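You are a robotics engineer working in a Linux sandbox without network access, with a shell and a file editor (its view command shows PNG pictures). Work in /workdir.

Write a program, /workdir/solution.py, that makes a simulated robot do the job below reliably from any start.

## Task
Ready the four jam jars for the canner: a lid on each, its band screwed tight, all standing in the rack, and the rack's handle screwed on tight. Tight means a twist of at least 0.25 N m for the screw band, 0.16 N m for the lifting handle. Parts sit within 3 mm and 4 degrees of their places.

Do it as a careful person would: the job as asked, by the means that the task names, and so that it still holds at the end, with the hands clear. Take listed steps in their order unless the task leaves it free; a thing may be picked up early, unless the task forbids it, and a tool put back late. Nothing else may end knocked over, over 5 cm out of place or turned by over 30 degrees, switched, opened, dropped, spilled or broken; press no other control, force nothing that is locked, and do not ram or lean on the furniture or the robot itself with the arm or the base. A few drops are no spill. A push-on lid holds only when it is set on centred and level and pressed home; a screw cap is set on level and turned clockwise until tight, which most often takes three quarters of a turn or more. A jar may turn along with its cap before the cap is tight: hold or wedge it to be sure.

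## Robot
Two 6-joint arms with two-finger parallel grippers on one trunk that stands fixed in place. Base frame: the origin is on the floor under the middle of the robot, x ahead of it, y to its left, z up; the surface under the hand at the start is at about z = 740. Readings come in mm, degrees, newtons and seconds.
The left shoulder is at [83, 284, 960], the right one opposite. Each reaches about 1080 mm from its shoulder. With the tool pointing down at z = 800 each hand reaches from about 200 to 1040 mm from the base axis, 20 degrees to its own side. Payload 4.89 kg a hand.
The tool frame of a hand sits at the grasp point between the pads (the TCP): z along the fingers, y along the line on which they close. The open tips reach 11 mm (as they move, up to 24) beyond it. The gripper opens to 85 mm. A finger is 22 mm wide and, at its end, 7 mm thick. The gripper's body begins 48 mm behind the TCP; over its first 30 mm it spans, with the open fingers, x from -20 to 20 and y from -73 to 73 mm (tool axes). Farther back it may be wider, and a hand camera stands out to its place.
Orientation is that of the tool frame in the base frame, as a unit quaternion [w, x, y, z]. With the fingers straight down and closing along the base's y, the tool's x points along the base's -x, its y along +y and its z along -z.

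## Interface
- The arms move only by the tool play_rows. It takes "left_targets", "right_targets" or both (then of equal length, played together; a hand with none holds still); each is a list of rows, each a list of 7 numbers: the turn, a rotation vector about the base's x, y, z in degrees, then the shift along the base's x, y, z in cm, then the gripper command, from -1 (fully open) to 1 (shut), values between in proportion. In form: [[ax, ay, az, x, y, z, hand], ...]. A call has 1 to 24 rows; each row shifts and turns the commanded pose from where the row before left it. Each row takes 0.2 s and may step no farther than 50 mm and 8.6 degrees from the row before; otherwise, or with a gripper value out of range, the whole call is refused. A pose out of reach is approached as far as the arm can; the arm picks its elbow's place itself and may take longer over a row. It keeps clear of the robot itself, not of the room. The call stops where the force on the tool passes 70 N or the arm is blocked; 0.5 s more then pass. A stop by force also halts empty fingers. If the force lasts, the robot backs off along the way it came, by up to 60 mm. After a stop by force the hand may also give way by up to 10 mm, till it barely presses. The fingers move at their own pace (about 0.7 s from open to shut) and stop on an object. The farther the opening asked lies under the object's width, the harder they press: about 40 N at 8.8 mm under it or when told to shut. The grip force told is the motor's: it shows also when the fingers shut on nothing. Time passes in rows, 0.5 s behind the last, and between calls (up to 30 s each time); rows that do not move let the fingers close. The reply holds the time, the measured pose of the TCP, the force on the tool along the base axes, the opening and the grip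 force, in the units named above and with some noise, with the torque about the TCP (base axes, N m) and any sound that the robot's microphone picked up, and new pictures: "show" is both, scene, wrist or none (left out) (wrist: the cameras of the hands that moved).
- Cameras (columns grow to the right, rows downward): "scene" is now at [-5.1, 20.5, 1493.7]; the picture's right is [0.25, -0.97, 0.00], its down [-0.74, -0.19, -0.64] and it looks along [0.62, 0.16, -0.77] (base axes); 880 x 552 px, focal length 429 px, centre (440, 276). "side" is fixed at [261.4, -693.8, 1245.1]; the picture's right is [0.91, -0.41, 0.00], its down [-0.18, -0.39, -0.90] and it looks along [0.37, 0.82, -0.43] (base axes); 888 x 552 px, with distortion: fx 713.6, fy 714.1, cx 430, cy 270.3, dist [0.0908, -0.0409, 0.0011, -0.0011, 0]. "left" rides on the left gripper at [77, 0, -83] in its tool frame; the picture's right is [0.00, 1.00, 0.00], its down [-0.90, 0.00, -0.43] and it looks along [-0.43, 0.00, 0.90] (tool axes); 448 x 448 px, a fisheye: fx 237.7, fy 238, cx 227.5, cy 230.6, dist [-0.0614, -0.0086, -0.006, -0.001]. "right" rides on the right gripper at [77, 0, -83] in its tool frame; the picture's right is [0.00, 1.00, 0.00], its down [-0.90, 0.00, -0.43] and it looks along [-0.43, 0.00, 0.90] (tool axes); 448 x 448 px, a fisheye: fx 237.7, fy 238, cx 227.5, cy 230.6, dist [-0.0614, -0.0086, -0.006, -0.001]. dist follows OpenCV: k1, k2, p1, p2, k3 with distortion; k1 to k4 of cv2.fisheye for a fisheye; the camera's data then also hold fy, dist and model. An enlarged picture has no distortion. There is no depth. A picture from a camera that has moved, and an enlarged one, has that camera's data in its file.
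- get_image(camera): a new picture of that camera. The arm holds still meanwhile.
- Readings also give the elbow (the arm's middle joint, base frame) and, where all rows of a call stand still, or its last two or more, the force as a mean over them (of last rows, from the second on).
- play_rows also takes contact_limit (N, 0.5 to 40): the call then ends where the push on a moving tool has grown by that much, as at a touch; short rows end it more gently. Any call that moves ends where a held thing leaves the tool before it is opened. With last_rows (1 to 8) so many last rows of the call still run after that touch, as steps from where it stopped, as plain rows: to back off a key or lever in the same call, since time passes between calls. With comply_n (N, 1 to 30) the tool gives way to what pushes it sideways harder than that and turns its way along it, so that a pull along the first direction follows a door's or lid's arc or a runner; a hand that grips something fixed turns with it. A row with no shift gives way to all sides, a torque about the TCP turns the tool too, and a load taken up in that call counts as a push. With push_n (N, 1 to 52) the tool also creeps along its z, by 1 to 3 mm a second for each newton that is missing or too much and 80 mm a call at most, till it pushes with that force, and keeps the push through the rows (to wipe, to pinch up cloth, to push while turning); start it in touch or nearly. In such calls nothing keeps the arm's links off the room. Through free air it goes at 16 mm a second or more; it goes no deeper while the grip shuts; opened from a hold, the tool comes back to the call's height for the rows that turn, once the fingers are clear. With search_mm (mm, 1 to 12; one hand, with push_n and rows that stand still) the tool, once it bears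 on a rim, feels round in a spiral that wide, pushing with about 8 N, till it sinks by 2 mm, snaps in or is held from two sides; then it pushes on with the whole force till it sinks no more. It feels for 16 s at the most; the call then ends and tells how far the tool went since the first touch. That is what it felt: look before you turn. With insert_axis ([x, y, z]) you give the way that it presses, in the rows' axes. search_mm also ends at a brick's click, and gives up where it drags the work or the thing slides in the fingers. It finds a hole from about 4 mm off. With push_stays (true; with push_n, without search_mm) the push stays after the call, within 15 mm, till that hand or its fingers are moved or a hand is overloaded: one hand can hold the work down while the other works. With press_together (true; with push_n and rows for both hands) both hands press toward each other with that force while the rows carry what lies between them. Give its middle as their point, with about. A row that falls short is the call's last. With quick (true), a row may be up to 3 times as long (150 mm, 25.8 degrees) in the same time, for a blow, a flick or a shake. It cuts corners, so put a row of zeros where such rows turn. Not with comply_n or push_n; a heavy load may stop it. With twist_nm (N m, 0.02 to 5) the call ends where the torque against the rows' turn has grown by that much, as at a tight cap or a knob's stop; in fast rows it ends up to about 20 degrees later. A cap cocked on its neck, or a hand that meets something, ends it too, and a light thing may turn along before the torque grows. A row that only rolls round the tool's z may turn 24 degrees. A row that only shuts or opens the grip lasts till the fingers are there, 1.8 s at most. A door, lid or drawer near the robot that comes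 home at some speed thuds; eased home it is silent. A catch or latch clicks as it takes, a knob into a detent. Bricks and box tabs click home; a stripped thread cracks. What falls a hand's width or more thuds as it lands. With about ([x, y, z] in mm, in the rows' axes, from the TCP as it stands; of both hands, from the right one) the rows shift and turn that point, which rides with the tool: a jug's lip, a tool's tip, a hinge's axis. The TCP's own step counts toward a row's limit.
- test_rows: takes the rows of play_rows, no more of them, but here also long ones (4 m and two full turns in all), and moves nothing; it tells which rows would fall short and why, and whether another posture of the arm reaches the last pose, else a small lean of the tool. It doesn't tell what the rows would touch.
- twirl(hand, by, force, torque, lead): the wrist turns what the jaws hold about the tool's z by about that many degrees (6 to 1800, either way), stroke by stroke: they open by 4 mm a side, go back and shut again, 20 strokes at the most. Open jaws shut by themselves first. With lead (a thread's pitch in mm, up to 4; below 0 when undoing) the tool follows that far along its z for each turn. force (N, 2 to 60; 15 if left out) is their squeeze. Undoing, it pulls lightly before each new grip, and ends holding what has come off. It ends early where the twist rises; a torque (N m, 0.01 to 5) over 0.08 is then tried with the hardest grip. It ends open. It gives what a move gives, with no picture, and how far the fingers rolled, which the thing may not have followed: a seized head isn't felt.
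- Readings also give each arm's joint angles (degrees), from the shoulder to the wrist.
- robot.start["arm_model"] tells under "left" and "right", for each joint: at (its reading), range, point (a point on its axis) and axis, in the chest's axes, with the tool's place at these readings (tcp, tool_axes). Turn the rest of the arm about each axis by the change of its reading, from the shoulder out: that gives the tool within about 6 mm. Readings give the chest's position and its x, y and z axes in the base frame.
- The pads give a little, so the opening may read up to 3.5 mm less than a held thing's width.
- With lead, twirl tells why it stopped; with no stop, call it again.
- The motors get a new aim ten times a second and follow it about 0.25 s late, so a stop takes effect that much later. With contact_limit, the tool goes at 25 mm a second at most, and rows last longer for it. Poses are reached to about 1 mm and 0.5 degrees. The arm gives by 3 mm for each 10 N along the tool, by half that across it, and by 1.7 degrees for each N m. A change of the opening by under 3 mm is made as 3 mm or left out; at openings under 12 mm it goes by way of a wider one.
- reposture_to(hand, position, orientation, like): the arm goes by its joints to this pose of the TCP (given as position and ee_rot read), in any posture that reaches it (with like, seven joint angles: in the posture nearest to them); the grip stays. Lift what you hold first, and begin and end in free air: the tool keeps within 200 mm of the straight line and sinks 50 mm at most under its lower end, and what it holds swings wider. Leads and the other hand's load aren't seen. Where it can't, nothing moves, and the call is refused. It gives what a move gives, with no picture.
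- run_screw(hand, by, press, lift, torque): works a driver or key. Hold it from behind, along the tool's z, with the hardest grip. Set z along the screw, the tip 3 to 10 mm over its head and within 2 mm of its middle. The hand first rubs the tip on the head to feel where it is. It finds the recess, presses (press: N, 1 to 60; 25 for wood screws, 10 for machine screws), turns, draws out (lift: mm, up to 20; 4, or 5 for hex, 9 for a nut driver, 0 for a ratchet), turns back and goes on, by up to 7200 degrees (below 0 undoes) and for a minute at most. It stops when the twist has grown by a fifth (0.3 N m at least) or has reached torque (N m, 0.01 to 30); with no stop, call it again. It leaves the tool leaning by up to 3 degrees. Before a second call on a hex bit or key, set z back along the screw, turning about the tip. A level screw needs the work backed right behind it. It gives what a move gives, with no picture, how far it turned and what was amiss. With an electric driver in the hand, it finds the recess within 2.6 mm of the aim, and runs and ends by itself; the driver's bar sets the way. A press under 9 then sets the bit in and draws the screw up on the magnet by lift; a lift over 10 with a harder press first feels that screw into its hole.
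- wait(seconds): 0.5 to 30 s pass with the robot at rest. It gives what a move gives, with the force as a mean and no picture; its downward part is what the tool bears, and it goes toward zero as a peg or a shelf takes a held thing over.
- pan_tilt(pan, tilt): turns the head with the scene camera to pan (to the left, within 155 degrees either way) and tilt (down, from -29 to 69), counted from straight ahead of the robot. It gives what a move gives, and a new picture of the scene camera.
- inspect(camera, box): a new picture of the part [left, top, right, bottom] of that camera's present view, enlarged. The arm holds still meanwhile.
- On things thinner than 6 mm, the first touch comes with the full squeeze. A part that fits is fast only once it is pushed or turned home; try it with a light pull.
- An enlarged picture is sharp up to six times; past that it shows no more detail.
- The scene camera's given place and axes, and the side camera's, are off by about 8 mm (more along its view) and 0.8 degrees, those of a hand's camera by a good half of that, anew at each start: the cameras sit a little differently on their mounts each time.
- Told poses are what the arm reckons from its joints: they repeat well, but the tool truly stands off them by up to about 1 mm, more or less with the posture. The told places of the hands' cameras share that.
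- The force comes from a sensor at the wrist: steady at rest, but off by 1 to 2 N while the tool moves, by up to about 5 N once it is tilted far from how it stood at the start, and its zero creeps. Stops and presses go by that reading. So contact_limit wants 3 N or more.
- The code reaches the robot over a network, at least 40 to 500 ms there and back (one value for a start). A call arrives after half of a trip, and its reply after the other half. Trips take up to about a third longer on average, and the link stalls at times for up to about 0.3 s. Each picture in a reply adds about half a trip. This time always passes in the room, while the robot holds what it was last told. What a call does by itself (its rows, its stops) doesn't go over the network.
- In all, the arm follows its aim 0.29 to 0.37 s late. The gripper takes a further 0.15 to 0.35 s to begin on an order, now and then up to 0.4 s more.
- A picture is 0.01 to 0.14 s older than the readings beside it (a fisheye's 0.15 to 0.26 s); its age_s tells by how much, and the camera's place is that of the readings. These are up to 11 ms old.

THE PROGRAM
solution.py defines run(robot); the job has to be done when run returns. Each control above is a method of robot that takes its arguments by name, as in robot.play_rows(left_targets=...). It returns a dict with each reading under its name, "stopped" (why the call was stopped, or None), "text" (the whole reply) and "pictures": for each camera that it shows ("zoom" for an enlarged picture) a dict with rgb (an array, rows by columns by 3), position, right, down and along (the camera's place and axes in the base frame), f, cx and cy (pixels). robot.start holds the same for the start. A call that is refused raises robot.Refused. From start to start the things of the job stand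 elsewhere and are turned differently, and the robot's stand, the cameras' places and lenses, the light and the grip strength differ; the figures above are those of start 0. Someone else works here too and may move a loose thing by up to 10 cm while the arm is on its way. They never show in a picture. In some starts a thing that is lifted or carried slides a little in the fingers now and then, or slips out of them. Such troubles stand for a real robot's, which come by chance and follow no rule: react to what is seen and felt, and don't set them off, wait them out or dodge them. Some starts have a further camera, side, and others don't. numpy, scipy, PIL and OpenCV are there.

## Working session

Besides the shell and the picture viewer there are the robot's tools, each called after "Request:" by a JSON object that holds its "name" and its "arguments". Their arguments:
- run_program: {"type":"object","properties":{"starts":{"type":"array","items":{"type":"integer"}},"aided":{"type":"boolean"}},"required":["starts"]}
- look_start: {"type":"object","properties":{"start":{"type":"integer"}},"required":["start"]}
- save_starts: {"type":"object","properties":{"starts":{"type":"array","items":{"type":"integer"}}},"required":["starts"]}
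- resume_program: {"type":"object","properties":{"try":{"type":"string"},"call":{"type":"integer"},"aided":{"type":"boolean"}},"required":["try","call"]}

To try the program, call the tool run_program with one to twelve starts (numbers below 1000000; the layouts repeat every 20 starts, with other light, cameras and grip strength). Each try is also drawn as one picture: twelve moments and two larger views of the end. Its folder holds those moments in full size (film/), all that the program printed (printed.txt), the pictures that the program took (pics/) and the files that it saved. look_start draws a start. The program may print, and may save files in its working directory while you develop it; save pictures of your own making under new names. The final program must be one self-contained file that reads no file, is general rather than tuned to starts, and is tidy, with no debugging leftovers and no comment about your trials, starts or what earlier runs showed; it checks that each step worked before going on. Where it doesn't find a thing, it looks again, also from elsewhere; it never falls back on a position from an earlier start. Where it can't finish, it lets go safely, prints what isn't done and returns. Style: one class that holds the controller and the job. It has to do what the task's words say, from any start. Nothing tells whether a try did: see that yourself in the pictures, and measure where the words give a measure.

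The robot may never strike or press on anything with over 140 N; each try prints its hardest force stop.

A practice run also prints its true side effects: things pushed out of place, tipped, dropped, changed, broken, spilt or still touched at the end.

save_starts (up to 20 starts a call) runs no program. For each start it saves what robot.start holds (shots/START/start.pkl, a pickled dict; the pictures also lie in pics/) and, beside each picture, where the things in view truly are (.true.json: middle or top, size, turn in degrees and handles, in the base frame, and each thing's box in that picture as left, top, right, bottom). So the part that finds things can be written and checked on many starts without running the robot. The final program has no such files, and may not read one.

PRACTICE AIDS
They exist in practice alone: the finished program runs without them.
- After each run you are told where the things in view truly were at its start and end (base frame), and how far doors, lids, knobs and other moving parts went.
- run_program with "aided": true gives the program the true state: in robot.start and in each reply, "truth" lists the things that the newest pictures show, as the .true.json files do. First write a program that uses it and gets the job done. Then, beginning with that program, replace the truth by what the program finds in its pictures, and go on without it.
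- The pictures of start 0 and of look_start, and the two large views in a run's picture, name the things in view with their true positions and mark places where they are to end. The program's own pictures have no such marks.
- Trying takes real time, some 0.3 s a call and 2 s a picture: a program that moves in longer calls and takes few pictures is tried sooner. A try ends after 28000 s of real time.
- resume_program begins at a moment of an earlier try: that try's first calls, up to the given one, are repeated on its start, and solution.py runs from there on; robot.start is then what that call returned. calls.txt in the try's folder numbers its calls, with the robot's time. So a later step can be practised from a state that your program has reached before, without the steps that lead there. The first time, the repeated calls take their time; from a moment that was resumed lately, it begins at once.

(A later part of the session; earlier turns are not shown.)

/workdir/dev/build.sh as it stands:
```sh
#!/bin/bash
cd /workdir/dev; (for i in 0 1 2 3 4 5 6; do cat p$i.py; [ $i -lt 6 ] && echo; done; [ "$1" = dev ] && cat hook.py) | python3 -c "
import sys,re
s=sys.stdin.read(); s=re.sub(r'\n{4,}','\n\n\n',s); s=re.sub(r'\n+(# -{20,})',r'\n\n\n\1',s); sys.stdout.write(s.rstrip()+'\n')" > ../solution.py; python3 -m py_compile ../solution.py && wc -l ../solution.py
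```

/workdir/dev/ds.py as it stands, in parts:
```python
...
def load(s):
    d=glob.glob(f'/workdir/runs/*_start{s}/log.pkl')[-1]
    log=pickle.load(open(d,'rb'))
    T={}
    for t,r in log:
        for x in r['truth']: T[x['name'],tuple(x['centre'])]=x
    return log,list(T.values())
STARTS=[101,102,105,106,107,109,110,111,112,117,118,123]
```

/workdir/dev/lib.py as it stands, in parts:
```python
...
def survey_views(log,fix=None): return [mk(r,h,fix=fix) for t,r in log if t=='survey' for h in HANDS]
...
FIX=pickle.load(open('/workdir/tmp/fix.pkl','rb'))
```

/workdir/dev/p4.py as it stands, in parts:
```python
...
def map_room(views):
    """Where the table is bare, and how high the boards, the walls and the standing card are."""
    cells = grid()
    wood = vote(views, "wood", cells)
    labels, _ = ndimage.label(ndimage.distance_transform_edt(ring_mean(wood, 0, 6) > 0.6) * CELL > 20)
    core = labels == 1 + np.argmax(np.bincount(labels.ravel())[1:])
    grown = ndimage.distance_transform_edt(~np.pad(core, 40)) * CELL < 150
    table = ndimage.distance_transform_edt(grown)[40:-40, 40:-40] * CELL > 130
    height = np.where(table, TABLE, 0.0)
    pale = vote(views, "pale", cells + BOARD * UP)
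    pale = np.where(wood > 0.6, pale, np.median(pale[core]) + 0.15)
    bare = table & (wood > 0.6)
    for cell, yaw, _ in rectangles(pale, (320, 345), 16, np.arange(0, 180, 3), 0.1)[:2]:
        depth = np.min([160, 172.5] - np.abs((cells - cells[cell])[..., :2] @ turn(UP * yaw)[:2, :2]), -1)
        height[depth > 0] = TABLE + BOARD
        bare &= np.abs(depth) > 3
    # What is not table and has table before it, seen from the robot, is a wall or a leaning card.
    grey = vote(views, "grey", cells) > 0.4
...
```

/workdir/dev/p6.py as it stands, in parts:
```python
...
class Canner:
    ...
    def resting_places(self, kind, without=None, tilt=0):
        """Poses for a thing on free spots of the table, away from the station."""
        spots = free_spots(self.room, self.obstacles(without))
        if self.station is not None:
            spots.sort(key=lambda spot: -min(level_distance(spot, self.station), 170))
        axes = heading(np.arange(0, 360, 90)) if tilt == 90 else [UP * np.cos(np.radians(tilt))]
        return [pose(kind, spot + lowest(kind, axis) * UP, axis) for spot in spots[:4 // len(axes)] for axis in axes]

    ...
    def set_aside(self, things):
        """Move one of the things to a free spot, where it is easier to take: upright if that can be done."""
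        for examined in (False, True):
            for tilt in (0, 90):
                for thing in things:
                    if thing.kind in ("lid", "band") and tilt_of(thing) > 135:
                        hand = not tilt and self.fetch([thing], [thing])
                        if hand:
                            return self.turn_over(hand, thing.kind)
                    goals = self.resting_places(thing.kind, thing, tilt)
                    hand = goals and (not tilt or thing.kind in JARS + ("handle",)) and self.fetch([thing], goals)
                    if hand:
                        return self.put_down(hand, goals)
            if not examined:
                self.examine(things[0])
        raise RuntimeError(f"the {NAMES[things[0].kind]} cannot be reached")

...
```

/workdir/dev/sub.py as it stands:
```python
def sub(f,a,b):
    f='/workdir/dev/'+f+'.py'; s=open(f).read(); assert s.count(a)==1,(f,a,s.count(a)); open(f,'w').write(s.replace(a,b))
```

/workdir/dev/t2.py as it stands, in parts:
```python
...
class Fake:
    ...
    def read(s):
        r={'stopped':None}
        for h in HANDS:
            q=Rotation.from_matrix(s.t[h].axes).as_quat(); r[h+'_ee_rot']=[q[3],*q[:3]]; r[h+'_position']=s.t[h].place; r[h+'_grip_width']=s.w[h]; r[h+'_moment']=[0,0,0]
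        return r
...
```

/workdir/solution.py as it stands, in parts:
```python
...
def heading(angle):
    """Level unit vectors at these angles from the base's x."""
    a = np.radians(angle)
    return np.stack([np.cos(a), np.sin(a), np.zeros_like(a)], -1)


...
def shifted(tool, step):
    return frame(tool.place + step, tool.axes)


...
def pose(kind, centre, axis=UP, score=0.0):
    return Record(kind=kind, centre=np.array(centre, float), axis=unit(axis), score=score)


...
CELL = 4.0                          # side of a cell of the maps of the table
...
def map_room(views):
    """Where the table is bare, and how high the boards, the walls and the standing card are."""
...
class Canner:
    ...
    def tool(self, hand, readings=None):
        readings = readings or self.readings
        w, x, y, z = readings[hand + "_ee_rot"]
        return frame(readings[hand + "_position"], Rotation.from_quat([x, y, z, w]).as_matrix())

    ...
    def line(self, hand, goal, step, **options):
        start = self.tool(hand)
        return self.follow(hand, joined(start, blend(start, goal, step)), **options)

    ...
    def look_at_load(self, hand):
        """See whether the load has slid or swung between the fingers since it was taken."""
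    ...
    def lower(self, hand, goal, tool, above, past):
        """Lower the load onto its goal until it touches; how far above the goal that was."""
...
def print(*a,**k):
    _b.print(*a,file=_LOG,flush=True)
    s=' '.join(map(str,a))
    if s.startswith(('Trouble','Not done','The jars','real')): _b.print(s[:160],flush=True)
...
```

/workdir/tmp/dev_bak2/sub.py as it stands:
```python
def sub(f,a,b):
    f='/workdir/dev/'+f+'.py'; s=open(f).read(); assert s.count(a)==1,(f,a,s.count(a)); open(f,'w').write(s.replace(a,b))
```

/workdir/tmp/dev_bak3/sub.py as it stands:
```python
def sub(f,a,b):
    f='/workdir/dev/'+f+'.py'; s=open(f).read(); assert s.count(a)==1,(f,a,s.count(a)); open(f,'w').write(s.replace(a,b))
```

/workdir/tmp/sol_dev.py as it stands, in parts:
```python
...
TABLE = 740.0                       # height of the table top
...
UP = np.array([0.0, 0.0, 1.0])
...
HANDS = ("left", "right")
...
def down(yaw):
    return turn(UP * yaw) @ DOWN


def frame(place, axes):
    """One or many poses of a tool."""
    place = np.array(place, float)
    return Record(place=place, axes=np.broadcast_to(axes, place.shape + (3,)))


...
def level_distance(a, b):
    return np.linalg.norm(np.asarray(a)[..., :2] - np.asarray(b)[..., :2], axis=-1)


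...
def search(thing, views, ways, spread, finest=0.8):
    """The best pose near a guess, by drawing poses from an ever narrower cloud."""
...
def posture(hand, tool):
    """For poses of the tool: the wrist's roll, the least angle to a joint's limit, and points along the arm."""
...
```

View /workdir/tmp/a.png

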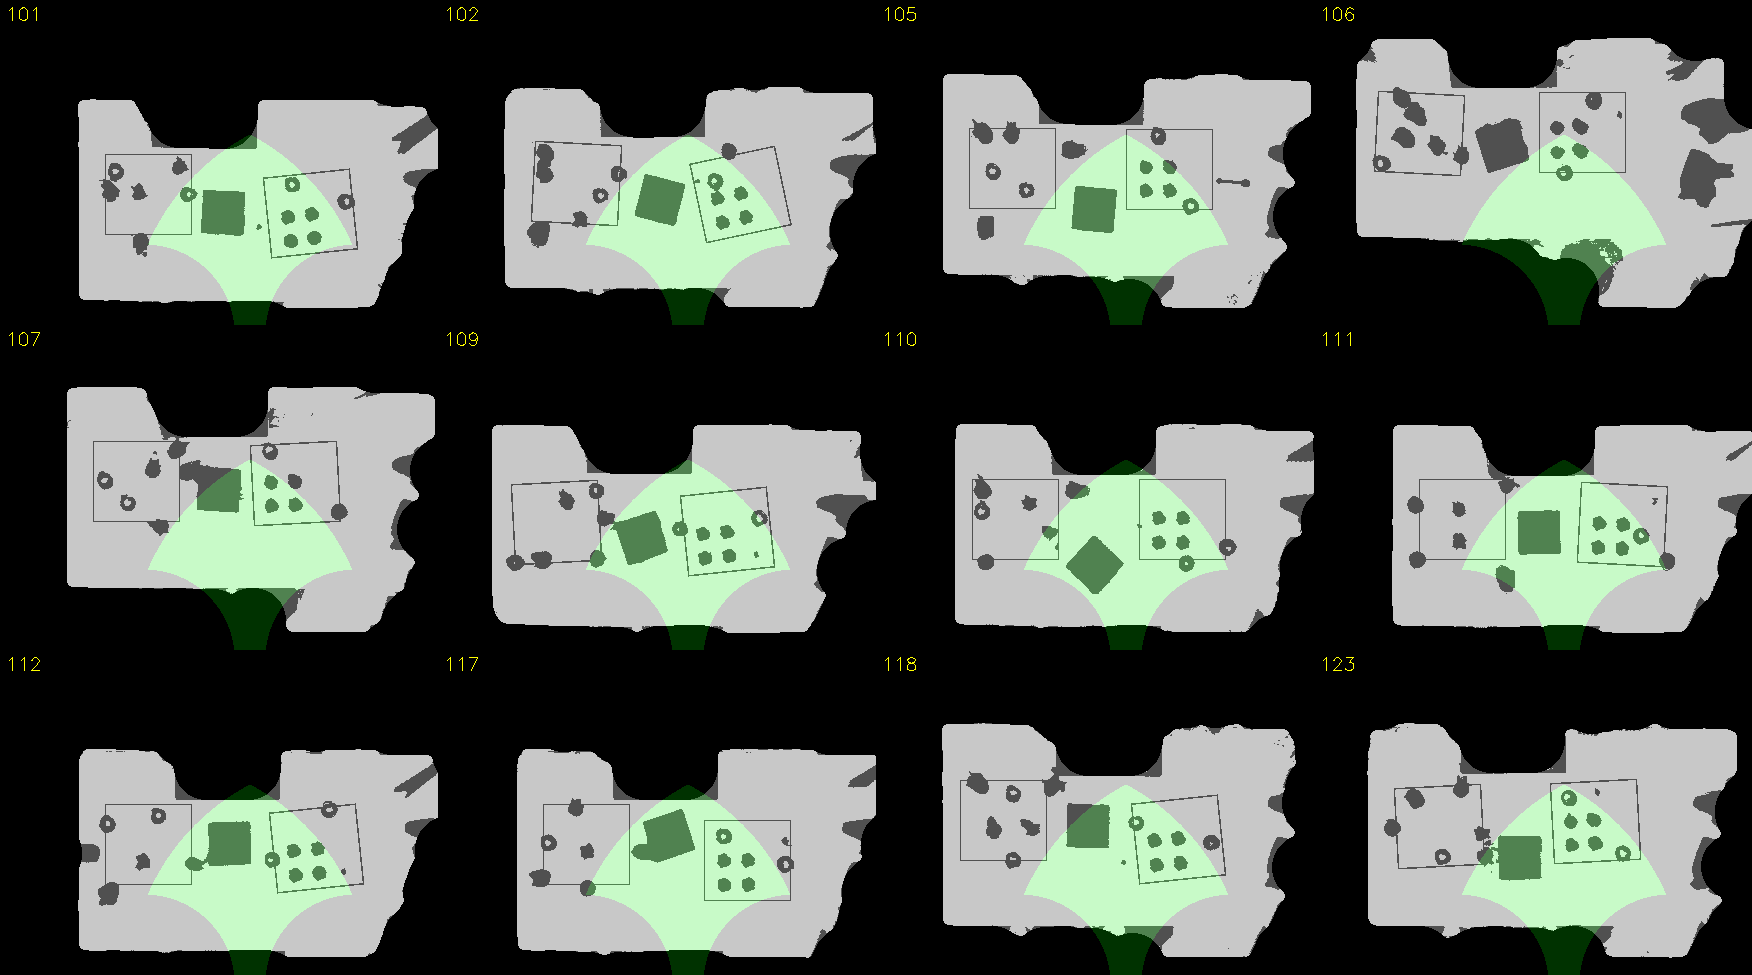

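```bash
cd /workdir && python3 - <<'EOF'
import sys; sys.path.insert(0,'dev')
from sub import sub
sub('p4','''    height = np.where(table, TABLE, 0.0)
''','''    # The floor is of wood too; the table's front edge is where most of it begins.
    table[:int(np.percentile(np.argmax(table, 0)[table.any(0)], 60))] = False
    height = np.where(table, TABLE, 0.0)
''')
sub('p5','''    for thing in things:
        space = np.minimum(space, level_distance(cells, thing.centre) - 80 * (thing.kind == "rack"))
    for hand in HANDS:
        space[posture(hand, frame(cells + 110 * UP, down(0))).margin < 8] = 0
    score = np.where(space > 105, np.minimum(space, 150) - 0.05 * (cells[..., 0] + np.abs(cells[..., 1])), 0)
    spots = []
    while score.max() > 0 and len(spots) < 12:
        spots.append(cells[np.unravel_index(np.argmax(score), score.shape)])
        score[level_distance(cells, spots[-1]) < 45] = 0
''','''    space[(space < 105) | (np.abs(cells[..., 1]) > 300)] = 0
    for thing in things:
        space = np.minimum(space, level_distance(cells, thing.centre) - 80 * (thing.kind == "rack"))
    for hand in HANDS:
        space[posture(hand, frame(cells + 110 * UP, down(0))).margin < 8] = 0
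    score = np.where(space > 80, np.minimum(space, 150) - 0.05 * (cells[..., 0] + np.abs(cells[..., 1])), 0)
    spots = []
    while score.max() > 0 and len(spots) < 14:
        spots.append(cells[np.unravel_index(np.argmax(score), score.shape)])
        score[level_distance(cells, spots[-1]) < 50] = 0
''')
sub('p6','for spot in spots[:4 // len(axes)]','for spot in spots[:6 // len(axes)]')
EOF
(FLIP=1 python3 dev/t2.py 107 106 105 110 > tmp/o1.txt 2>&1 & FLIP=1 python3 dev/t2.py 112 117 123 102 > tmp/o2.txt 2>&1; wait); cat tmp/o1.txt tmp/o2.txt | grep -o "START.*\|FAIL.*\|ASIDE [a-z]*\|^   .*" | tr '\n' ' ' | sed 's/START/\nSTART/g'
```

```text
START 107 14 ASIDE jar ASIDE handle ASIDE lid ASIDE band    [] station [456.  26. 740.] sim 639 cpu 60 
START 106 14 ASIDE lid ASIDE band ASIDE handle    [] station [544.  26. 740.] sim 612 cpu 52 
START 105 14 ASIDE lid ASIDE band ASIDE handle    [] station [392. -18. 740.] sim 637 cpu 58 
START 110 14 ASIDE band ASIDE lid    [] station [300. -50. 740.] sim 610 cpu 55 
START 112 14 ASIDE jar ASIDE lid ASIDE band    [] station [308.  26. 740.] sim 643 cpu 53 
START 117 14 ASIDE jar ASIDE lid ASIDE band    [] station [308.  26. 740.] sim 632 cpu 61 
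START 123 14 ASIDE lid ASIDE band    [] station [396.  22. 740.] sim 607 cpu 55 
START 102 14 ASIDE lid ASIDE band    [] station [352.  26. 740.] sim 601 cpu 51 
```

```bash
cd /workdir && python3 - <<'EOF'
import sys; sys.path.insert(0,'dev')
from sub import sub
sub('p6','''        above = 20
        for aside in np.vstack([0 * UP, 1.5 * heading(np.arange(0, 360, 60)), 3 * heading(np.arange(30, 390, 60))]):
            if self.lower(hand, pose("handle", handle.centre + aside), start, above, 3) < 4:
                return
            self.line(hand, shifted(self.tool(hand), 4 * UP), 4)
            above = 13
''','''        above, star = 20, np.arange(0, 360, 60)
        for asides in ([0 * UP], 1.5 * heading(star), 2.6 * heading(star + 30), 3 * heading(star)):
            for aside in asides:
                if self.lower(hand, pose("handle", handle.centre + aside), start, above, 3) < 4:
                    return
                self.line(hand, shifted(self.tool(hand), 4 * UP), 4)
                above = 13
            self.look_at_load(hand)
''')
EOF
cat > dev/c30.py <<'EOF'
exec(open('/workdir/dev/lib.py').read())
for st in STARTS:
    log,T=load(st); room=map_room(survey_views(log,FIX[st])); f=np.argmax(room.table,0)[room.table.any(0)]*CELL+100
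    print(st,f.min(),np.median(f[-60:-10]),[t['centre'][:2] for t in T if 'leaflet' in t['name']])
EOF
python3 dev/c30.py; dev/build.sh dev; cp solution.py tmp/solution_025.py
```

```text
101 196.0 200.0 [[900.0, 180.0]]
102 244.0 248.0 [[942.0, 140.0]]
105 292.0 300.0 [[992.0, 140.0]]
106 436.0 452.0 [[1142.0, 240.0]]
107 348.0 348.0 [[1042.0, 140.0]]
109 196.0 200.0 [[899.0, 193.0]]
110 196.0 200.0 [[892.0, 90.0]]
111 196.0 196.0 [[892.0, 90.0]]
112 196.0 196.0 [[892.0, 90.0]]
117 196.0 196.0 [[892.0, 90.0]]
118 288.0 296.0 [[986.0, 66.0]]
123 292.0 296.0 [[995.0, 200.0]]
1790 ../solution.py
```

Request:
{"name": "run_program", "arguments": {"starts": [213,214,215,216,219,225,227,237], "aided": true}}

```text
start 213: the program ran to its end; ended at 1172 s after 658 calls; force stops 0; side effects: none; picture: runs/025_start213/film.png
truly, at the start (base frame, mm): canning rack middle [697.0, 143.0, 756.0], turned -75.0 degrees; jam jar middle [649.0, 423.0, 790.0], turned 111.0 degrees; jar lid middle [542.0, -82.0, 766.0], turned -87.0 degrees; jam jar middle [523.0, 273.0, 790.0], turned 57.0 degrees; jar lid middle [547.0, -172.0, 766.0], turned -87.0 degrees; jam jar middle [742.0, 328.0, 790.0], turned 122.0 degrees; jar lid middle [632.0, -77.0, 766.0], turned -87.0 degrees; jam jar middle [789.0, 438.0, 790.0], turned 168.0 degrees; jar lid middle [637.0, -167.0, 766.0], turned -87.0 degrees; screw band middle [646.0, 331.0, 758.0], turned 169.0 degrees; screw band middle [702.0, 566.0, 758.0], turned -125.0 degrees; screw band middle [551.0, -356.0, 756.0], turned -119.0 degrees; screw band middle [635.0, -306.0, 758.0], turned 107.0 degrees; lifting handle middle [514.0, -241.0, 810.0], turned -50.0 degrees; jar board middle [645.0, 460.0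, 744.0], turned -83.0 degrees; lid board middle [637.0, -167.0, 750.0], turned -87.0 degrees
truly, at the end (base frame, mm): canning rack middle [698.0, 143.0, 756.0], turned -75.0 degrees; jam jar middle [754.0, 112.0, 789.0], turned 37.0 degrees; jar lid middle [730.0, 198.0, 830.0], turned -68.0 degrees; jam jar middle [642.0, 175.0, 789.0], turned 41.0 degrees; jar lid middle [642.0, 175.0, 830.0], turned -28.0 degrees; jam jar middle [729.0, 199.0, 789.0], turned 76.0 degrees; jar lid middle [666.0, 87.0, 830.0], turned -58.0 degrees; jam jar middle [666.0, 87.0, 789.0], turned 138.0 degrees; jar lid middle [754.0, 112.0, 830.0], turned -71.0 degrees; screw band middle [666.0, 87.0, 828.0], turned -50.0 degrees; screw band middle [729.0, 199.0, 828.0], turned -14.0 degrees; screw band middle [642.0, 175.0, 828.0], turned 137.0 degrees; screw band middle [754.0, 112.0, 828.0], turned -56.0 degrees; lifting handle middle [698.0, 143.0, 822.0], turned 120.0 degrees; yellow napkin middle [475.0, -636.0, 757.0], its own corners [[408.0, -554.0, 741.0], [369.0, -671.0, 741.0], [487.0, -721.0, 741.0], [598.0, -607.0, 744.0]], 36% lying open; jar board middle [645.0, 460.0, 744.0], turned -83.0 degrees
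Trouble: the lid slipped out of the right hand
The jars are ready for the canner.
real 1588 s, cpu 114, clock 1172, MB 435

start 214: the program ran to its end; ended at 1252 s after 671 calls; force stops 0; side effects: none; picture: runs/025_start214/film.png
truly, at the start (base frame, mm): canning rack middle [670.0, 70.0, 756.0], turned -107.0 degrees; jam jar middle [441.0, 445.0, 786.0], turned 0.0 degrees; jar lid middle [532.0, -135.0, 766.0], turned -90.0 degrees; jam jar middle [504.0, 311.0, 790.0], turned -85.0 degrees; jar lid middle [532.0, -225.0, 766.0], turned -90.0 degrees; jam jar middle [740.0, 249.0, 790.0], turned -62.0 degrees; jar lid middle [622.0, -135.0, 766.0], turned -90.0 degrees; jam jar middle [723.0, 465.0, 790.0], turned 177.0 degrees; jar lid middle [622.0, -225.0, 766.0], turned -90.0 degrees; screw band middle [470.0, 522.0, 758.0], turned 179.0 degrees; screw band middle [632.0, 465.0, 758.0], turned -23.0 degrees; screw band middle [498.0, -394.0, 758.0], turned 32.0 degrees; screw band middle [643.0, -374.0, 758.0], turned -113.0 degrees; lifting handle middle [732.0, -146.0, 810.0], turned 39.0 degrees; lid board middle [622.0, -225.0, 750.0], turned -90.0 degrees; jar board middle [622.0, 405.0, 744.0], turned -90.0 degrees
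truly, at the end (base frame, mm): canning rack middle [670.0, 70.0, 756.0], turned -107.0 degrees; jam jar middle [614.0, 39.0, 789.0], turned -86.0 degrees; jar lid middle [614.0, 39.0, 830.0], turned -80.0 degrees; jam jar middle [727.0, 100.0, 789.0], turned -145.0 degrees; jar lid middle [727.0, 100.0, 830.0], turned -75.0 degrees; jam jar middle [701.0, 14.0, 789.0], turned -63.0 degrees; jar lid middle [639.0, 127.0, 830.0], turned -31.0 degrees; jam jar middle [640.0, 126.0, 789.0], turned 146.0 degrees; jar lid middle [701.0, 13.0, 830.0], turned -17.0 degrees; screw band middle [614.0, 39.0, 828.0], turned -106.0 degrees; screw band middle [640.0, 126.0, 828.0], turned 117.0 degrees; screw band middle [727.0, 100.0, 828.0], turned -112.0 degrees; screw band middle [701.0, 14.0, 828.0], turned 145.0 degrees; lifting handle middle [670.0, 70.0, 822.0], turned -126.0 degrees; jar board middle [622.0, 405.0, 744.0], turned -90.0 degrees; yellow napkin middle [425.0, -686.0, 757.0], its own corners [[358.0, -604.0, 741.0], [319.0, -721.0, 741.0], [437.0, -771.0, 741.0], [548.0, -657.0, 744.0]], 36% lying open
The jars are ready for the canner.
real 1631 s, cpu 99, clock 1252, MB 438

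start 215: the program ran to its end; ended at 1120 s after 607 calls; force stops 0; side effects: none; picture: runs/025_start215/film.png
truly, at the start (base frame, mm): canning rack middle [552.0, 188.0, 756.0], turned -45.0 degrees; jam jar middle [592.0, 451.0, 790.0], turned 82.0 degrees; jar lid middle [615.0, -51.0, 766.0], turned -87.0 degrees; jam jar middle [594.0, 638.0, 790.0], turned -158.0 degrees; jar lid middle [620.0, -141.0, 766.0], turned -87.0 degrees; jam jar middle [593.0, 363.0, 790.0], turned -51.0 degrees; jar lid middle [705.0, -46.0, 766.0], turned -87.0 degrees; jam jar middle [718.0, 547.0, 790.0], turned 94.0 degrees; jar lid middle [710.0, -136.0, 766.0], turned -87.0 degrees; screw band middle [805.0, 459.0, 758.0], turned -73.0 degrees; screw band middle [712.0, 651.0, 758.0], turned -152.0 degrees; screw band middle [771.0, -299.0, 758.0], turned -1.0 degrees; screw band middle [561.0, -296.0, 756.0], turned -97.0 degrees; lifting handle middle [842.0, -105.0, 810.0], turned 152.0 degrees; jar board middle [672.0, 510.0, 744.0], turned -90.0 degrees; lid board middle [710.0, -136.0, 750.0], turned -87.0 degrees
truly, at the end (base frame, mm): canning rack middle [552.0, 188.0, 756.0], turned -45.0 degrees; jam jar middle [553.0, 252.0, 789.0], turned 52.0 degrees; jar lid middle [551.0, 123.0, 830.0], turned -72.0 degrees; jam jar middle [616.0, 187.0, 789.0], turned 157.0 degrees; jar lid middle [616.0, 186.0, 830.0], turned -43.0 degrees; jam jar middle [488.0, 188.0, 789.0], turned -112.0 degrees; jar lid middle [553.0, 253.0, 830.0], turned -43.0 degrees; jam jar middle [551.0, 124.0, 789.0], turned 34.0 degrees; jar lid middle [488.0, 188.0, 830.0], turned -73.0 degrees; screw band middle [551.0, 124.0, 828.0], turned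 53.0 degrees; screw band middle [488.0, 188.0, 828.0], turned -61.0 degrees; screw band middle [616.0, 187.0, 828.0], turned -133.0 degrees; screw band middle [553.0, 252.0, 828.0], turned 137.0 degrees; lifting handle middle [552.0, 188.0, 822.0], turned 17.0 degrees; yellow napkin middle [525.0, -586.0, 757.0], its own corners [[458.0, -504.0, 741.0], [419.0, -620.0, 741.0], [538.0, -671.0, 741.0], [648.0, -557.0, 744.0]], 36% lying open; jar board middle [672.0, 510.0, 744.0], turned -90.0 degrees
The jars are ready for the canner.
real 1465 s, cpu 103, clock 1120, MB 436

start 216: the program ran to its end; ended at 1091 s after 614 calls; force stops 0; side effects: none; picture: runs/025_start216/film.png
truly, at the start (base frame, mm): canning rack middle [567.0, 80.0, 756.0], turned -65.0 degrees; jam jar middle [481.0, 389.0, 790.0], turned -76.0 degrees; jar lid middle [480.0, -148.0, 766.0], turned -93.0 degrees; jam jar middle [566.0, 437.0, 790.0], turned 23.0 degrees; jar lid middle [475.0, -238.0, 766.0], turned -93.0 degrees; jam jar middle [691.0, 263.0, 790.0], turned -20.0 degrees; jar lid middle [570.0, -153.0, 766.0], turned -93.0 degrees; jam jar middle [658.0, 385.0, 790.0], turned 105.0 degrees; jar lid middle [565.0, -243.0, 766.0], turned -93.0 degrees; screw band middle [507.0, 590.0, 758.0], turned 111.0 degrees; screw band middle [680.0, 537.0, 758.0], turned -39.0 degrees; screw band middle [536.0, -410.0, 758.0], turned 151.0 degrees; screw band middle [635.0, -380.0, 758.0], turned -18.0 degrees; lifting handle middle [515.0, -336.0, 810.0], turned -119.0 degrees; jar board middle [589.0, 416.0, 744.0], turned -91.0 degrees; lid board middle [565.0, -243.0, 750.0], turned -93.0 degrees
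truly, at the end (base frame, mm): canning rack middle [567.0, 80.0, 756.0], turned -65.0 degrees; jam jar middle [507.0, 102.0, 789.0], turned -140.0 degrees; jar lid middle [627.0, 58.0, 830.0], turned -79.0 degrees; jam jar middle [545.0, 20.0, 789.0], turned -83.0 degrees; jar lid middle [545.0, 20.0, 830.0], turned -109.0 degrees; jam jar middle [627.0, 57.0, 789.0], turned -85.0 degrees; jar lid middle [507.0, 101.0, 830.0], turned -64.0 degrees; jam jar middle [590.0, 140.0, 789.0], turned 74.0 degrees; jar lid middle [590.0, 140.0, 830.0], turned -19.0 degrees; screw band middle [590.0, 140.0, 828.0], turned -131.0 degrees; screw band middle [545.0, 20.0, 828.0], turned 26.0 degrees; screw band middle [507.0, 102.0, 828.0], turned 22.0 degrees; screw band middle [627.0, 57.0, 828.0], turned -162.0 degrees; lifting handle middle [567.0, 80.0, 822.0], turned 72.0 degrees; jar board middle [589.0, 416.0, 744.0], turned -91.0 degrees; lid board middle [565.0, -243.0, 750.0], turned -93.0 degrees
The jars are ready for the canner.
real 1497 s, cpu 104, clock 1091, MB 436

start 219: the program ran to its end; ended at 1188 s after 659 calls; force stops 0; side effects: none; picture: runs/025_start219/film.png
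truly, at the start (base frame, mm): canning rack middle [699.0, 146.0, 756.0], turned 55.0 degrees; jam jar middle [561.0, 377.0, 790.0], turned 137.0 degrees; jar lid middle [632.0, -85.0, 766.0], turned -90.0 degrees; jam jar middle [719.0, 321.0, 790.0], turned -114.0 degrees; jar lid middle [632.0, -175.0, 766.0], turned -90.0 degrees; jam jar middle [800.0, 506.0, 790.0], turned 116.0 degrees; jar lid middle [722.0, -85.0, 766.0], turned -90.0 degrees; jam jar middle [741.0, 412.0, 790.0], turned 96.0 degrees; jar lid middle [722.0, -175.0, 766.0], turned -90.0 degrees; screw band middle [553.0, 562.0, 758.0], turned -109.0 degrees; screw band middle [689.0, 619.0, 758.0], turned -43.0 degrees; screw band middle [833.0, -113.0, 758.0], turned -71.0 degrees; screw band middle [550.0, -168.0, 756.0], turned 159.0 degrees; lifting handle middle [615.0, -17.0, 810.0], turned 12.0 degrees; jar board middle [704.0, 472.0, 744.0], turned -87.0 degrees; lid board middle [722.0, -175.0, 750.0], turned -90.0 degrees
truly, at the end (base frame, mm): canning rack middle [699.0, 146.0, 756.0], turned 55.0 degrees; jam jar middle [688.0, 209.0, 789.0], turned 118.0 degrees; jar lid middle [688.0, 210.0, 830.0], turned -45.0 degrees; jam jar middle [762.0, 157.0, 789.0], turned -115.0 degrees; jar lid middle [710.0, 83.0, 830.0], turned -76.0 degrees; jam jar middle [636.0, 135.0, 789.0], turned 56.0 degrees; jar lid middle [636.0, 134.0, 830.0], turned -70.0 degrees; jam jar middle [709.0, 83.0, 789.0], turned 34.0 degrees; jar lid middle [763.0, 157.0, 830.0], turned -16.0 degrees; screw band middle [636.0, 135.0, 828.0], turned -15.0 degrees; screw band middle [709.0, 83.0, 828.0], turned 49.0 degrees; screw band middle [762.0, 157.0, 828.0], turned 173.0 degrees; screw band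 middle [688.0, 209.0, 828.0], turned 15.0 degrees; lifting handle middle [699.0, 146.0, 822.0], turned 167.0 degrees; yellow napkin middle [525.0, -636.0, 757.0], its own corners [[458.0, -554.0, 741.0], [419.0, -671.0, 741.0], [537.0, -721.0, 741.0], [648.0, -607.0, 744.0]], 36% lying open; jar board middle [704.0, 472.0, 744.0], turned -87.0 degrees
Trouble: the left hand closed to 0.0 mm, not 57
The jars are ready for the canner.
real 1553 s, cpu 112, clock 1188, MB 437

start 225: the program ran to its end; ended at 1342 s after 681 calls; force stops 0; side effects: none; picture: runs/025_start225/film.png
truly, at the start (base frame, mm): canning rack middle [561.0, 129.0, 756.0], turned 85.0 degrees; jam jar middle [491.0, 552.0, 768.0], turned 88.0 degrees; jar lid middle [632.0, -85.0, 766.0], turned -90.0 degrees; jam jar middle [838.0, 454.0, 790.0], turned -23.0 degrees; jar lid middle [632.0, -175.0, 766.0], turned -90.0 degrees; jam jar middle [838.0, 556.0, 790.0], turned -114.0 degrees; jar lid middle [722.0, -85.0, 766.0], turned -90.0 degrees; jam jar middle [787.0, 215.0, 768.0], turned -178.0 degrees; jar lid middle [722.0, -175.0, 766.0], turned -90.0 degrees; screw band middle [704.0, 528.0, 758.0], turned 0.0 degrees; screw band middle [633.0, 399.0, 758.0], turned 151.0 degrees; screw band middle [574.0, -254.0, 758.0], turned -101.0 degrees; screw band middle [842.0, -130.0, 758.0], turned -97.0 degrees; lifting handle middle [668.0, -419.0, 754.0], turned 176.0 degrees; lid board middle [722.0, -175.0, 750.0], turned -90.0 degrees; jar board middle [722.0, 455.0, 744.0], turned -90.0 degrees
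truly, at the end (base frame, mm): canning rack middle [561.0, 129.0, 756.0], turned 85.0 degrees; jam jar middle [520.0, 178.0, 789.0], turned 24.0 degrees; jar lid middle [603.0, 80.0, 830.0], turned -75.0 degrees; jam jar middle [603.0, 80.0, 789.0], turned -72.0 degrees; jar lid middle [520.0, 178.0, 830.0], turned -46.0 degrees; jam jar middle [512.0, 88.0, 789.0], turned -175.0 degrees; jar lid middle [611.0, 170.0, 830.0], turned -74.0 degrees; jam jar middle [611.0, 169.0, 789.0], turned 158.0 degrees; jar lid middle [512.0, 88.0, 830.0], turned -61.0 degrees; screw band middle [512.0, 88.0, 828.0], turned 109.0 degrees; screw band middle [603.0, 80.0, 828.0], turned -83.0 degrees; screw band middle [520.0, 178.0, 828.0], turned 128.0 degrees; screw band middle [611.0, 169.0, 828.0], turned 104.0 degrees; lifting handle middle [561.0, 129.0, 822.0], turned -20.0 degrees; yellow napkin middle [525.0, -636.0, 757.0], its own corners [[458.0, -554.0, 741.0], [419.0, -671.0, 741.0], [537.0, -721.0, 741.0], [648.0, -607.0, 744.0]], 36% lying open; jar board middle [722.0, 455.0, 744.0], turned -90.0 degrees
Trouble: the left hand closed to 0.0 mm, not 56
The jars are ready for the canner.
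real 1706 s, cpu 128, clock 1342, MB 435

start 227: the program ran to its end; ended at 1139 s after 637 calls; force stops 0; side effects: none; picture: runs/025_start227/film.png
truly, at the start (base frame, mm): canning rack middle [737.0, 125.0, 756.0], turned -94.0 degrees; jam jar middle [590.0, 359.0, 786.0], turned 77.0 degrees; jar lid middle [669.0, -91.0, 766.0], turned -88.0 degrees; jam jar middle [792.0, 234.0, 784.0], turned -9.0 degrees; jar lid middle [671.0, -181.0, 766.0], turned -88.0 degrees; jam jar middle [878.0, 308.0, 790.0], turned 89.0 degrees; jar lid middle [759.0, -88.0, 766.0], turned -88.0 degrees; jam jar middle [802.0, 391.0, 790.0], turned -80.0 degrees; jar lid middle [761.0, -178.0, 766.0], turned -88.0 degrees; screw band middle [682.0, 486.0, 758.0], turned 33.0 degrees; screw band middle [768.0, 573.0, 758.0], turned -179.0 degrees; screw band middle [880.0, -82.0, 758.0], turned -72.0 degrees; screw band middle [647.0, -347.0, 758.0], turned -128.0 degrees; lifting handle middle [703.0, 44.0, 782.0], turned 53.0 degrees; lid board middle [761.0, -178.0, 750.0], turned -88.0 degrees
truly, at the end (base frame, mm): canning rack middle [737.0, 125.0, 756.0], turned -94.0 degrees; jam jar middle [695.0, 174.0, 789.0], turned 28.0 degrees; jar lid middle [695.0, 174.0, 830.0], turned -74.0 degrees; jam jar middle [688.0, 84.0, 789.0], turned -10.0 degrees; jar lid middle [688.0, 83.0, 830.0], turned -43.0 degrees; jam jar middle [785.0, 167.0, 789.0], turned 117.0 degrees; jar lid middle [779.0, 77.0, 830.0], turned -73.0 degrees; jam jar middle [779.0, 77.0, 789.0], turned -126.0 degrees; jar lid middle [785.0, 168.0, 830.0], turned 1.0 degrees; screw band middle [695.0, 174.0, 828.0], turned 157.0 degrees; screw band middle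 [779.0, 77.0, 828.0], turned -69.0 degrees; screw band middle [785.0, 167.0, 828.0], turned 173.0 degrees; screw band middle [688.0, 84.0, 828.0], turned 101.0 degrees; lifting handle middle [737.0, 125.0, 822.0], turned -133.0 degrees; yellow napkin middle [575.0, -636.0, 757.0], its own corners [[508.0, -554.0, 741.0], [469.0, -671.0, 741.0], [587.0, -721.0, 741.0], [698.0, -607.0, 744.0]], 36% lying open
The jars are ready for the canner.
real 1520 s, cpu 112, clock 1139, MB 437

start 237: the program ran to its end; ended at 1269 s after 664 calls; force stops 0; side effects: none; picture: runs/025_start237/film.png
truly, at the start (base frame, mm): canning rack middle [654.0, 76.0, 756.0], turned -162.0 degrees; jam jar middle [590.0, 403.0, 790.0], turned -100.0 degrees; jar lid middle [467.0, -147.0, 766.0], turned -89.0 degrees; jam jar middle [753.0, 445.0, 790.0], turned 48.0 degrees; jar lid middle [469.0, -237.0, 766.0], turned -89.0 degrees; jam jar middle [497.0, 570.0, 790.0], turned -148.0 degrees; jar lid middle [557.0, -146.0, 766.0], turned -89.0 degrees; jam jar middle [594.0, 177.0, 781.0], turned 89.0 degrees; jar lid middle [559.0, -236.0, 766.0], turned -89.0 degrees; screw band middle [451.0, 403.0, 756.0], turned -180.0 degrees; screw band middle [625.0, 551.0, 758.0], turned 102.0 degrees; screw band middle [545.0, -379.0, 758.0], turned -76.0 degrees; screw band middle [650.0, -145.0, 758.0], turned 104.0 degrees; lifting handle middle [631.0, -378.0, 810.0], turned -141.0 degrees; lid board middle [559.0, -236.0, 750.0], turned -89.0 degrees; jar board middle [622.0, 405.0, 744.0], turned -90.0 degrees
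truly, at the end (base frame, mm): canning rack middle [654.0, 76.0, 756.0], turned -162.0 degrees; jam jar middle [625.0, 19.0, 789.0], turned -175.0 degrees; jar lid middle [625.0, 19.0, 830.0], turned -75.0 degrees; jam jar middle [596.0, 105.0, 789.0], turned 3.0 degrees; jar lid middle [682.0, 133.0, 830.0], turned -74.0 degrees; jam jar middle [711.0, 47.0, 789.0], turned 107.0 degrees; jar lid middle [597.0, 104.0, 830.0], turned -45.0 degrees; jam jar middle [682.0, 133.0, 789.0], turned 75.0 degrees; jar lid middle [712.0, 47.0, 830.0], turned -90.0 degrees; screw band middle [682.0, 133.0, 828.0], turned -86.0 degrees; screw band middle [596.0, 105.0, 828.0], turned -149.0 degrees; screw band middle [711.0, 47.0, 828.0], turned 108.0 degrees; screw band middle [625.0, 19.0, 828.0], turned -70.0 degrees; lifting handle middle [654.0, 76.0, 822.0], turned -172.0 degrees; jar board middle [622.0, 405.0, 744.0], turned -90.0 degrees; lid board middle [559.0, -236.0, 750.0], turned -89.0 degrees
The jars are ready for the canner.
real 1642 s, cpu 107, clock 1269, MB 437
```

```bash
cd /workdir; cat > dev/stats.py <<'EOF'
import sys,re,glob,numpy as np
for d in sorted(sum((glob.glob(f'/workdir/runs/{r}*') for r in sys.argv[1:]),[])):
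    L=open(d+'/log.txt').read().split('\n'); tq=[]; taps=0; cur=None; zero=None
    mins={}
    for i,l in enumerate(L):
        if '    turn' in l:
            M=float(re.search(r'M (\S+)',l)[1]); cur=M
        elif cur is not None and 'look' in l: tq.append(cur); cur=None
        if re.search('lower . handle',l): taps+=1
    low=[float(re.search(r'lower . \w+ (\S+)',l)[1]) for l in L if re.search('lower . (lid|band|closed|jar)',l)]
    print(d[-12:],'M',tq,'taps',taps,'lower %.1f..%.1f'%(min(low),max(low)),'NOTOUCH' *any('NO TOUCH' in l for l in L),[l[:150] for l in L if 'SOUND' in l or 'STOP' in l][:4])
EOF
python3 dev/stats.py 020 025
```

```text
020_start222 M [0.61, 0.63, 0.58, 0.55, 0.41] taps 1 lower -1.2..1.6  []
020_start224 M [0.7, 0.66, 0.75, 0.54, 0.45] taps 7 lower -0.4..0.9 NOTOUCH []
020_start226 M [0.79, 0.53, 0.51, 0.67, 0.49] taps 2 lower -0.8..1.1 NOTOUCH []
020_start228 M [0.53, 0.63, 0.54, 0.54, 0.4] taps 15 lower -0.8..20.9 NOTOUCH [' 545 #297    STOP stopped in row 4 (left hand): the held thing left the tool; the commanded pose is now the measured one']
020_start229 M [0.61, 0.56, 0.76, 0.56, 0.37] taps 1 lower -1.2..1.3  []
020_start230 M [0.62, 0.64, 0.58, 0.58, 0.34] taps 6 lower -2.0..0.7  []
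020_start231 M [0.55, 0.56, 0.58, 0.63, 0.36] taps 1 lower -0.9..2.0  []
020_start232 M [0.53, 0.54, 0.6, 0.52, 0.37] taps 3 lower -1.5..1.5  []
025_start213 M [0.57, 0.53, 0.53, 0.58, 0.37] taps 1 lower -0.7..26.8  [' 819 #466    STOP stopped in row 1 (right hand): the held thing left the tool; the commanded pose is now the measured one']
025_start214 M [0.49, 0.45, 0.53, 0.65, 0.34] taps 1 lower -1.4..0.4 NOTOUCH []
025_start215 M [0.7, 0.56, 0.68, 1.08, 0.48] taps 1 lower -0.8..0.5 NOTOUCH []
025_start216 M [0.51, 0.56, 0.65, 0.95, 0.39] taps 1 lower -0.9..1.3  []
025_start219 M [0.64, 0.57, 1.0, 0.49, 0.38] taps 1 lower -0.9..3.7  []
025_start225 M [0.62, 0.65, 0.62, 0.69, 0.62] taps 2 lower -0.7..1.2  []
025_start227 M [0.69, 0.55, 0.59, 0.61, 0.37] taps 2 lower -0.7..1.3  []
025_start237 M [0.58, 0.82, 0.81, 0.63, 0.44] taps 7 lower -0.9..1.4  []
```

View /workdir/runs/025_start225/film.png

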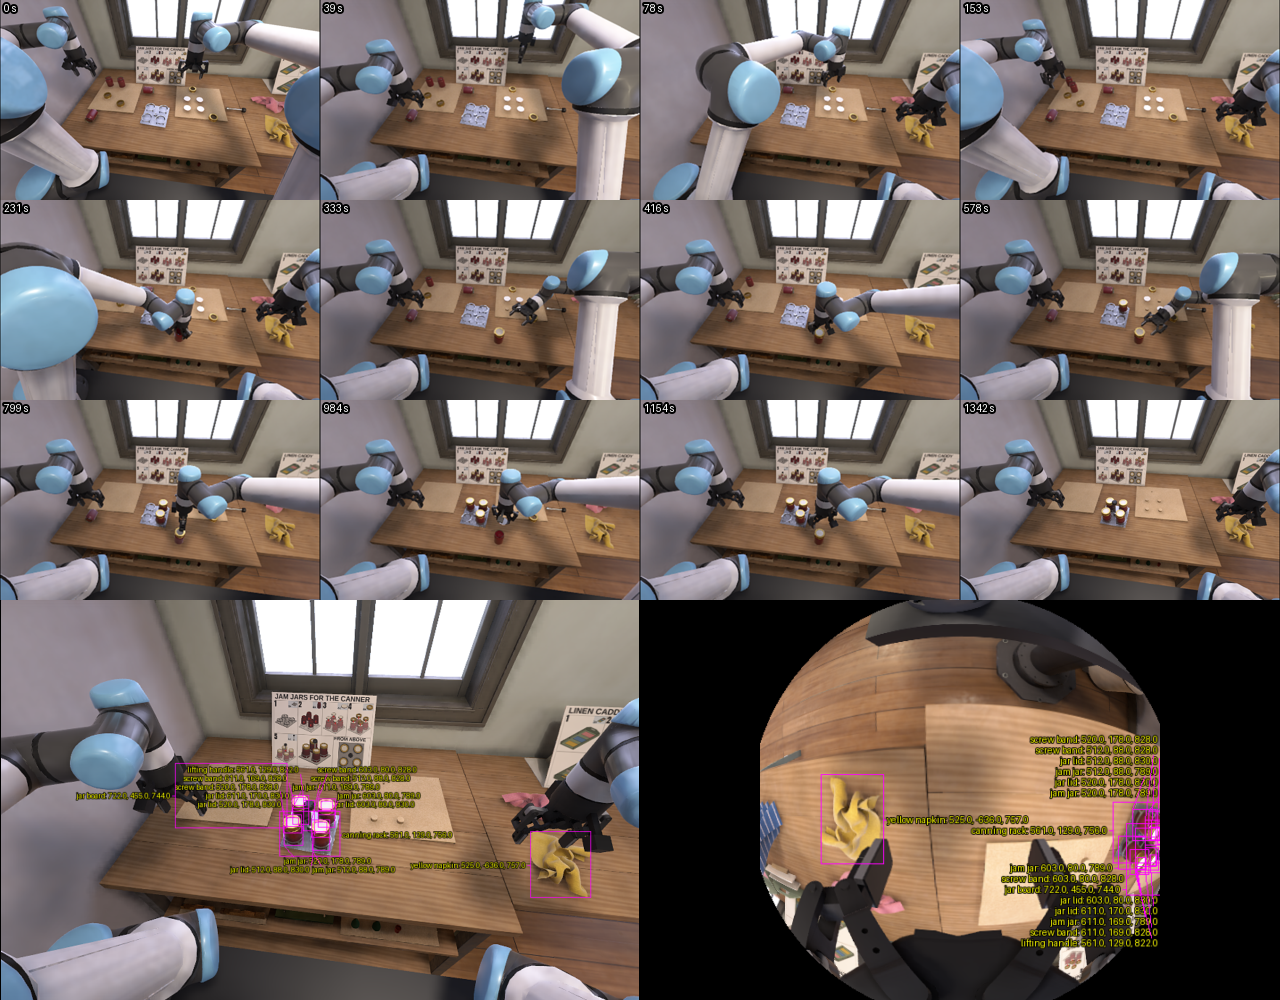

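```bash
cd /workdir && grep -h -B4 "M 1.08\|M 1.0 \|M 0.95" runs/025_start21[569]/log.txt | cut -c1-130; tail -9 runs/025_start225/log.txt | cut -c1-130; grep -h -B2 -A1 "NO TOUCH" runs/025_*/log.txt | cut -c1-140 | head -24; grep -h -B5 -A3 "lower . [a-z]* 2[0-9]\.\|lower . band 3.7" runs/025_*/log.txt runs/020_start228/log.txt| cut -c1-160
```

```text
 922 #513   grip l w 56.7 tilt 0 off [ 0.1  0.3 -0.4] F [-0.4, 1.8, 2.6]
 931 #515     turn -295 roll -128 M 0.1 p [403.4  -1.3 837.6] F [-0.7, 0.0, 8.5] 
 949 #522     turn -295 roll -85 M -0.54 p [403.5  -0.6 834.2] F [0.2, 3.0, 0.8] stop
 951 #523     turn -4 roll -87 M 0.27 p [404.4  -0.6 834.4] F [-0.4, 3.6, 9.1] 
 952 #524     turn -4 roll -90 M 1.08 p [404.4  -0.7 834.2] F [-0.3, 4.5, 8.8] 
--
 896 #522   grip l w 56.8 tilt 0 off [-0.  -0.2 -0. ] F [-1.3, -0.3, 0.5]
 907 #524     turn -295 roll -126 M 0.06 p [307.3  -2.4 838.1] F [-2.5, 2.0, 10.8] 
 925 #531     turn -295 roll -83 M -0.31 p [307.3  -3.  834.6] F [-1.0, 0.3, 1.0] stop
 927 #532     turn -4 roll -85 M 0.36 p [308.1  -2.8 834.6] F [-1.0, 2.0, 8.3] 
 928 #533     turn -2 roll -86 M 0.95 p [308.1  -2.9 834.5] F [-0.6, 1.3, 10.8] 
--
 805 #448     turn -4 roll -86 M 0.36 p [395.3  -3.  834.8] F [-3.0, 2.7, 10.0] 
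 806 #449     turn -2 roll -87 M 0.47 p [395.4  -2.9 834.7] F [-3.6, 2.0, 9.7] 
 807 #450     turn -2 roll -89 M 0.29 p [395.6  -2.9 834.6] F [-2.7, 2.9, 9.2] 
 808 #451     turn -2 roll -91 M 0.49 p [395.6  -2.9 834.5] F [-0.3, 3.4, 8.4] 
 809 #452     turn -2 roll -93 M 1.0 p [395.6  -2.9 834.4] F [-1.9, 2.3, 10.4] 
1326 #671     turn -2 roll 19 M 0.26 p [560.8 128.8 886.9] F [-1.6, -0.7, 8.4] 
1327 #672     turn -2 roll 21 M 0.29 p [560.8 128.8 886.9] F [-1.3, -0.6, 8.1] 
1329 #673     turn -2 roll 23 M 0.3 p [560.8 128.8 886.9] F [-1.2, -1.1, 8.4] 
1330 #674     turn -2 roll 25 M 0.3 p [560.8 128.8 886.9] F [-1.3, -1.5, 8.5] 
1331 #675     turn -2 roll 27 M 0.29 p [560.8 128.9 886.9] F [-1.4, -0.9, 8.4] 
1332 #676     turn -2 roll 28 M 0.62 p [560.9 128.9 886.8] F [-0.9, -0.9, 8.4] 
1338 #680   look r handle[560.6 128.3 822.5] t0 s0.54 d [-1.1 -0.6  0.5] n1  ERR[-0.4 -0.7  0.5]/t0
The jars are ready for the canner.
real 1706 s, cpu 128, clock 1342, MB 435
 221 #116   look r lidded[307.9  -2.5 781. ] t0 s1.45 d [-0.3 -0.6  0. ] n1  ERR[-0.1 -0.5 -0. ]/t0
 221 #117   load r band slide [0.5 0.  0. ] 0.0deg s1.17/1.12  ['1.12']  TRUE[ 0.   0.1 -2. ]/t1
 226 #119   lower r band -1.4 F [0.3, 0.0, 2.5] NO TOUCH
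 231 #123   look r band[308.8  -4.  825.6] t0 s1.63 d [ 0.9 -1.5 -0.4] n1  ERR[-0.2 -1.  -0.4]/t0
--
 960 #520   look l lidded[307.7  -4.8 781. ] t0 s1.29 d [-0.7 -1.   0. ] n1  ERR[-0.3 -1.8 -0. ]/t0
 960 #521   load l band slide [-0.1 -0.2 -0.2] 0.0deg s1.13/1.13  ['1.13']  TRUE[-0.6 -0.3 -1.3]/t2
 968 #525   lower l band -0.7 F [0.5, 1.2, 2.6] NO TOUCH
 972 #529   look l band[308.2  -6.2 826.3] t0 s1.71 d [ 0.5 -1.4  0.3] n1  ERR[ 0.2 -0.2  0.3]/t0
--
 842 #465   look r jar[403.9  -1.4 781. ] t0 s1.51 d [0.1 0.5 0. ] n1  ERR[-0.1  0.6 -0. ]/t0
 842 #466   load r lid slide [ 0.2  0.1 -0.2] 0.8deg s0.84/0.86  ['0.86']  TRUE[ 0.   0.2 -0.1]/t1
 848 #470   lower r lid -0.3 F [-0.2, -0.9, 3.4] NO TOUCH
 852 #474   look r lid[403.9  -1.1 821.9] t0 s1.38 d [-0.   0.3 -0.1] n1  ERR[ 0.9 -0.1 -0.1]/t0
 334 #182   look l closed[641.3 173.9 789. ] t0 s1.55 d [-0.8  0.6 -0. ] n1  ERR[-0.7 -0.1 -0. ]/t0
 334 #182 TO_STATION 
 341 #186   look l jar[645.3 421.7 790. ] t180 s0.75 d [-1.6 -0.3  1.6] n4  ERR[-0.2 -0.7 -0. ]/t0
 353 #192   grip l w 55.1 tilt 0 off [-0.  -0.  -0.1] F [-0.1, -0.7, -0.2]
 353 #193   ref [ 0.9  0.  -1.1] 0.0deg s0.36  TRUE[-0.5  0.5 -0. ]/t0
 364 #198   lower l jar 26.8 F [-0.1, -0.8, -2.9] touch
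 368 #202   look l jar[356.4  -2.  781. ] t0 s1.44 d [ 0.4 -0.  -0. ] n1  ERR[-0.6 -0.  -0. ]/t0
 368 #202 PUT_ON lid
 379 #207   look r lid[ 637.5 -167.3  771.8] t180 s0.97 d [-0.6  0.3 -0.3] n4  ERR[ 0.3 -0.3 -0. ]/t0
--
 886 #481   look r closed[612.5  97.5 789. ] t0 s1.64 d [ 1.3 -1.5 -0. ] n1  ERR[ 0.5 -0.5 -0. ]/t0
 886 #481 TO_STATION 
 897 #486   look l jar[665.7 615.1 781. ] t180 s0.67 d [-1.6 -1.8  1.3] n4  ERR[-1.3 -0.1 -0. ]/t0
 909 #492   grip l w 55.5 tilt 15 off [0.5 0.2 0.1] F [0.9, 0.4, 1.5]
 909 #493   ref [ 0.7 -0.6 -0.3] 0.4deg s0.50  TRUE[-1.2 -0.5  0.3]/t0
 922 #499   lower l jar 20.9 F [-0.8, -0.9, -1.4] touch
 927 #503   look l jar[350.4   0.3 770. ] t180 s0.86 d [-1.6  1.1 -0. ] n2  ERR[-0.6  1.1 -0. ]/t0
 927 #503 PUT_ON lid
 933 #507   look l lid[581.9 -84.7 766. ] t0 s1.38 d [-0.7 -0.6  0.6] n3  ERR[-0.1  0.3 -0. ]/t0
```

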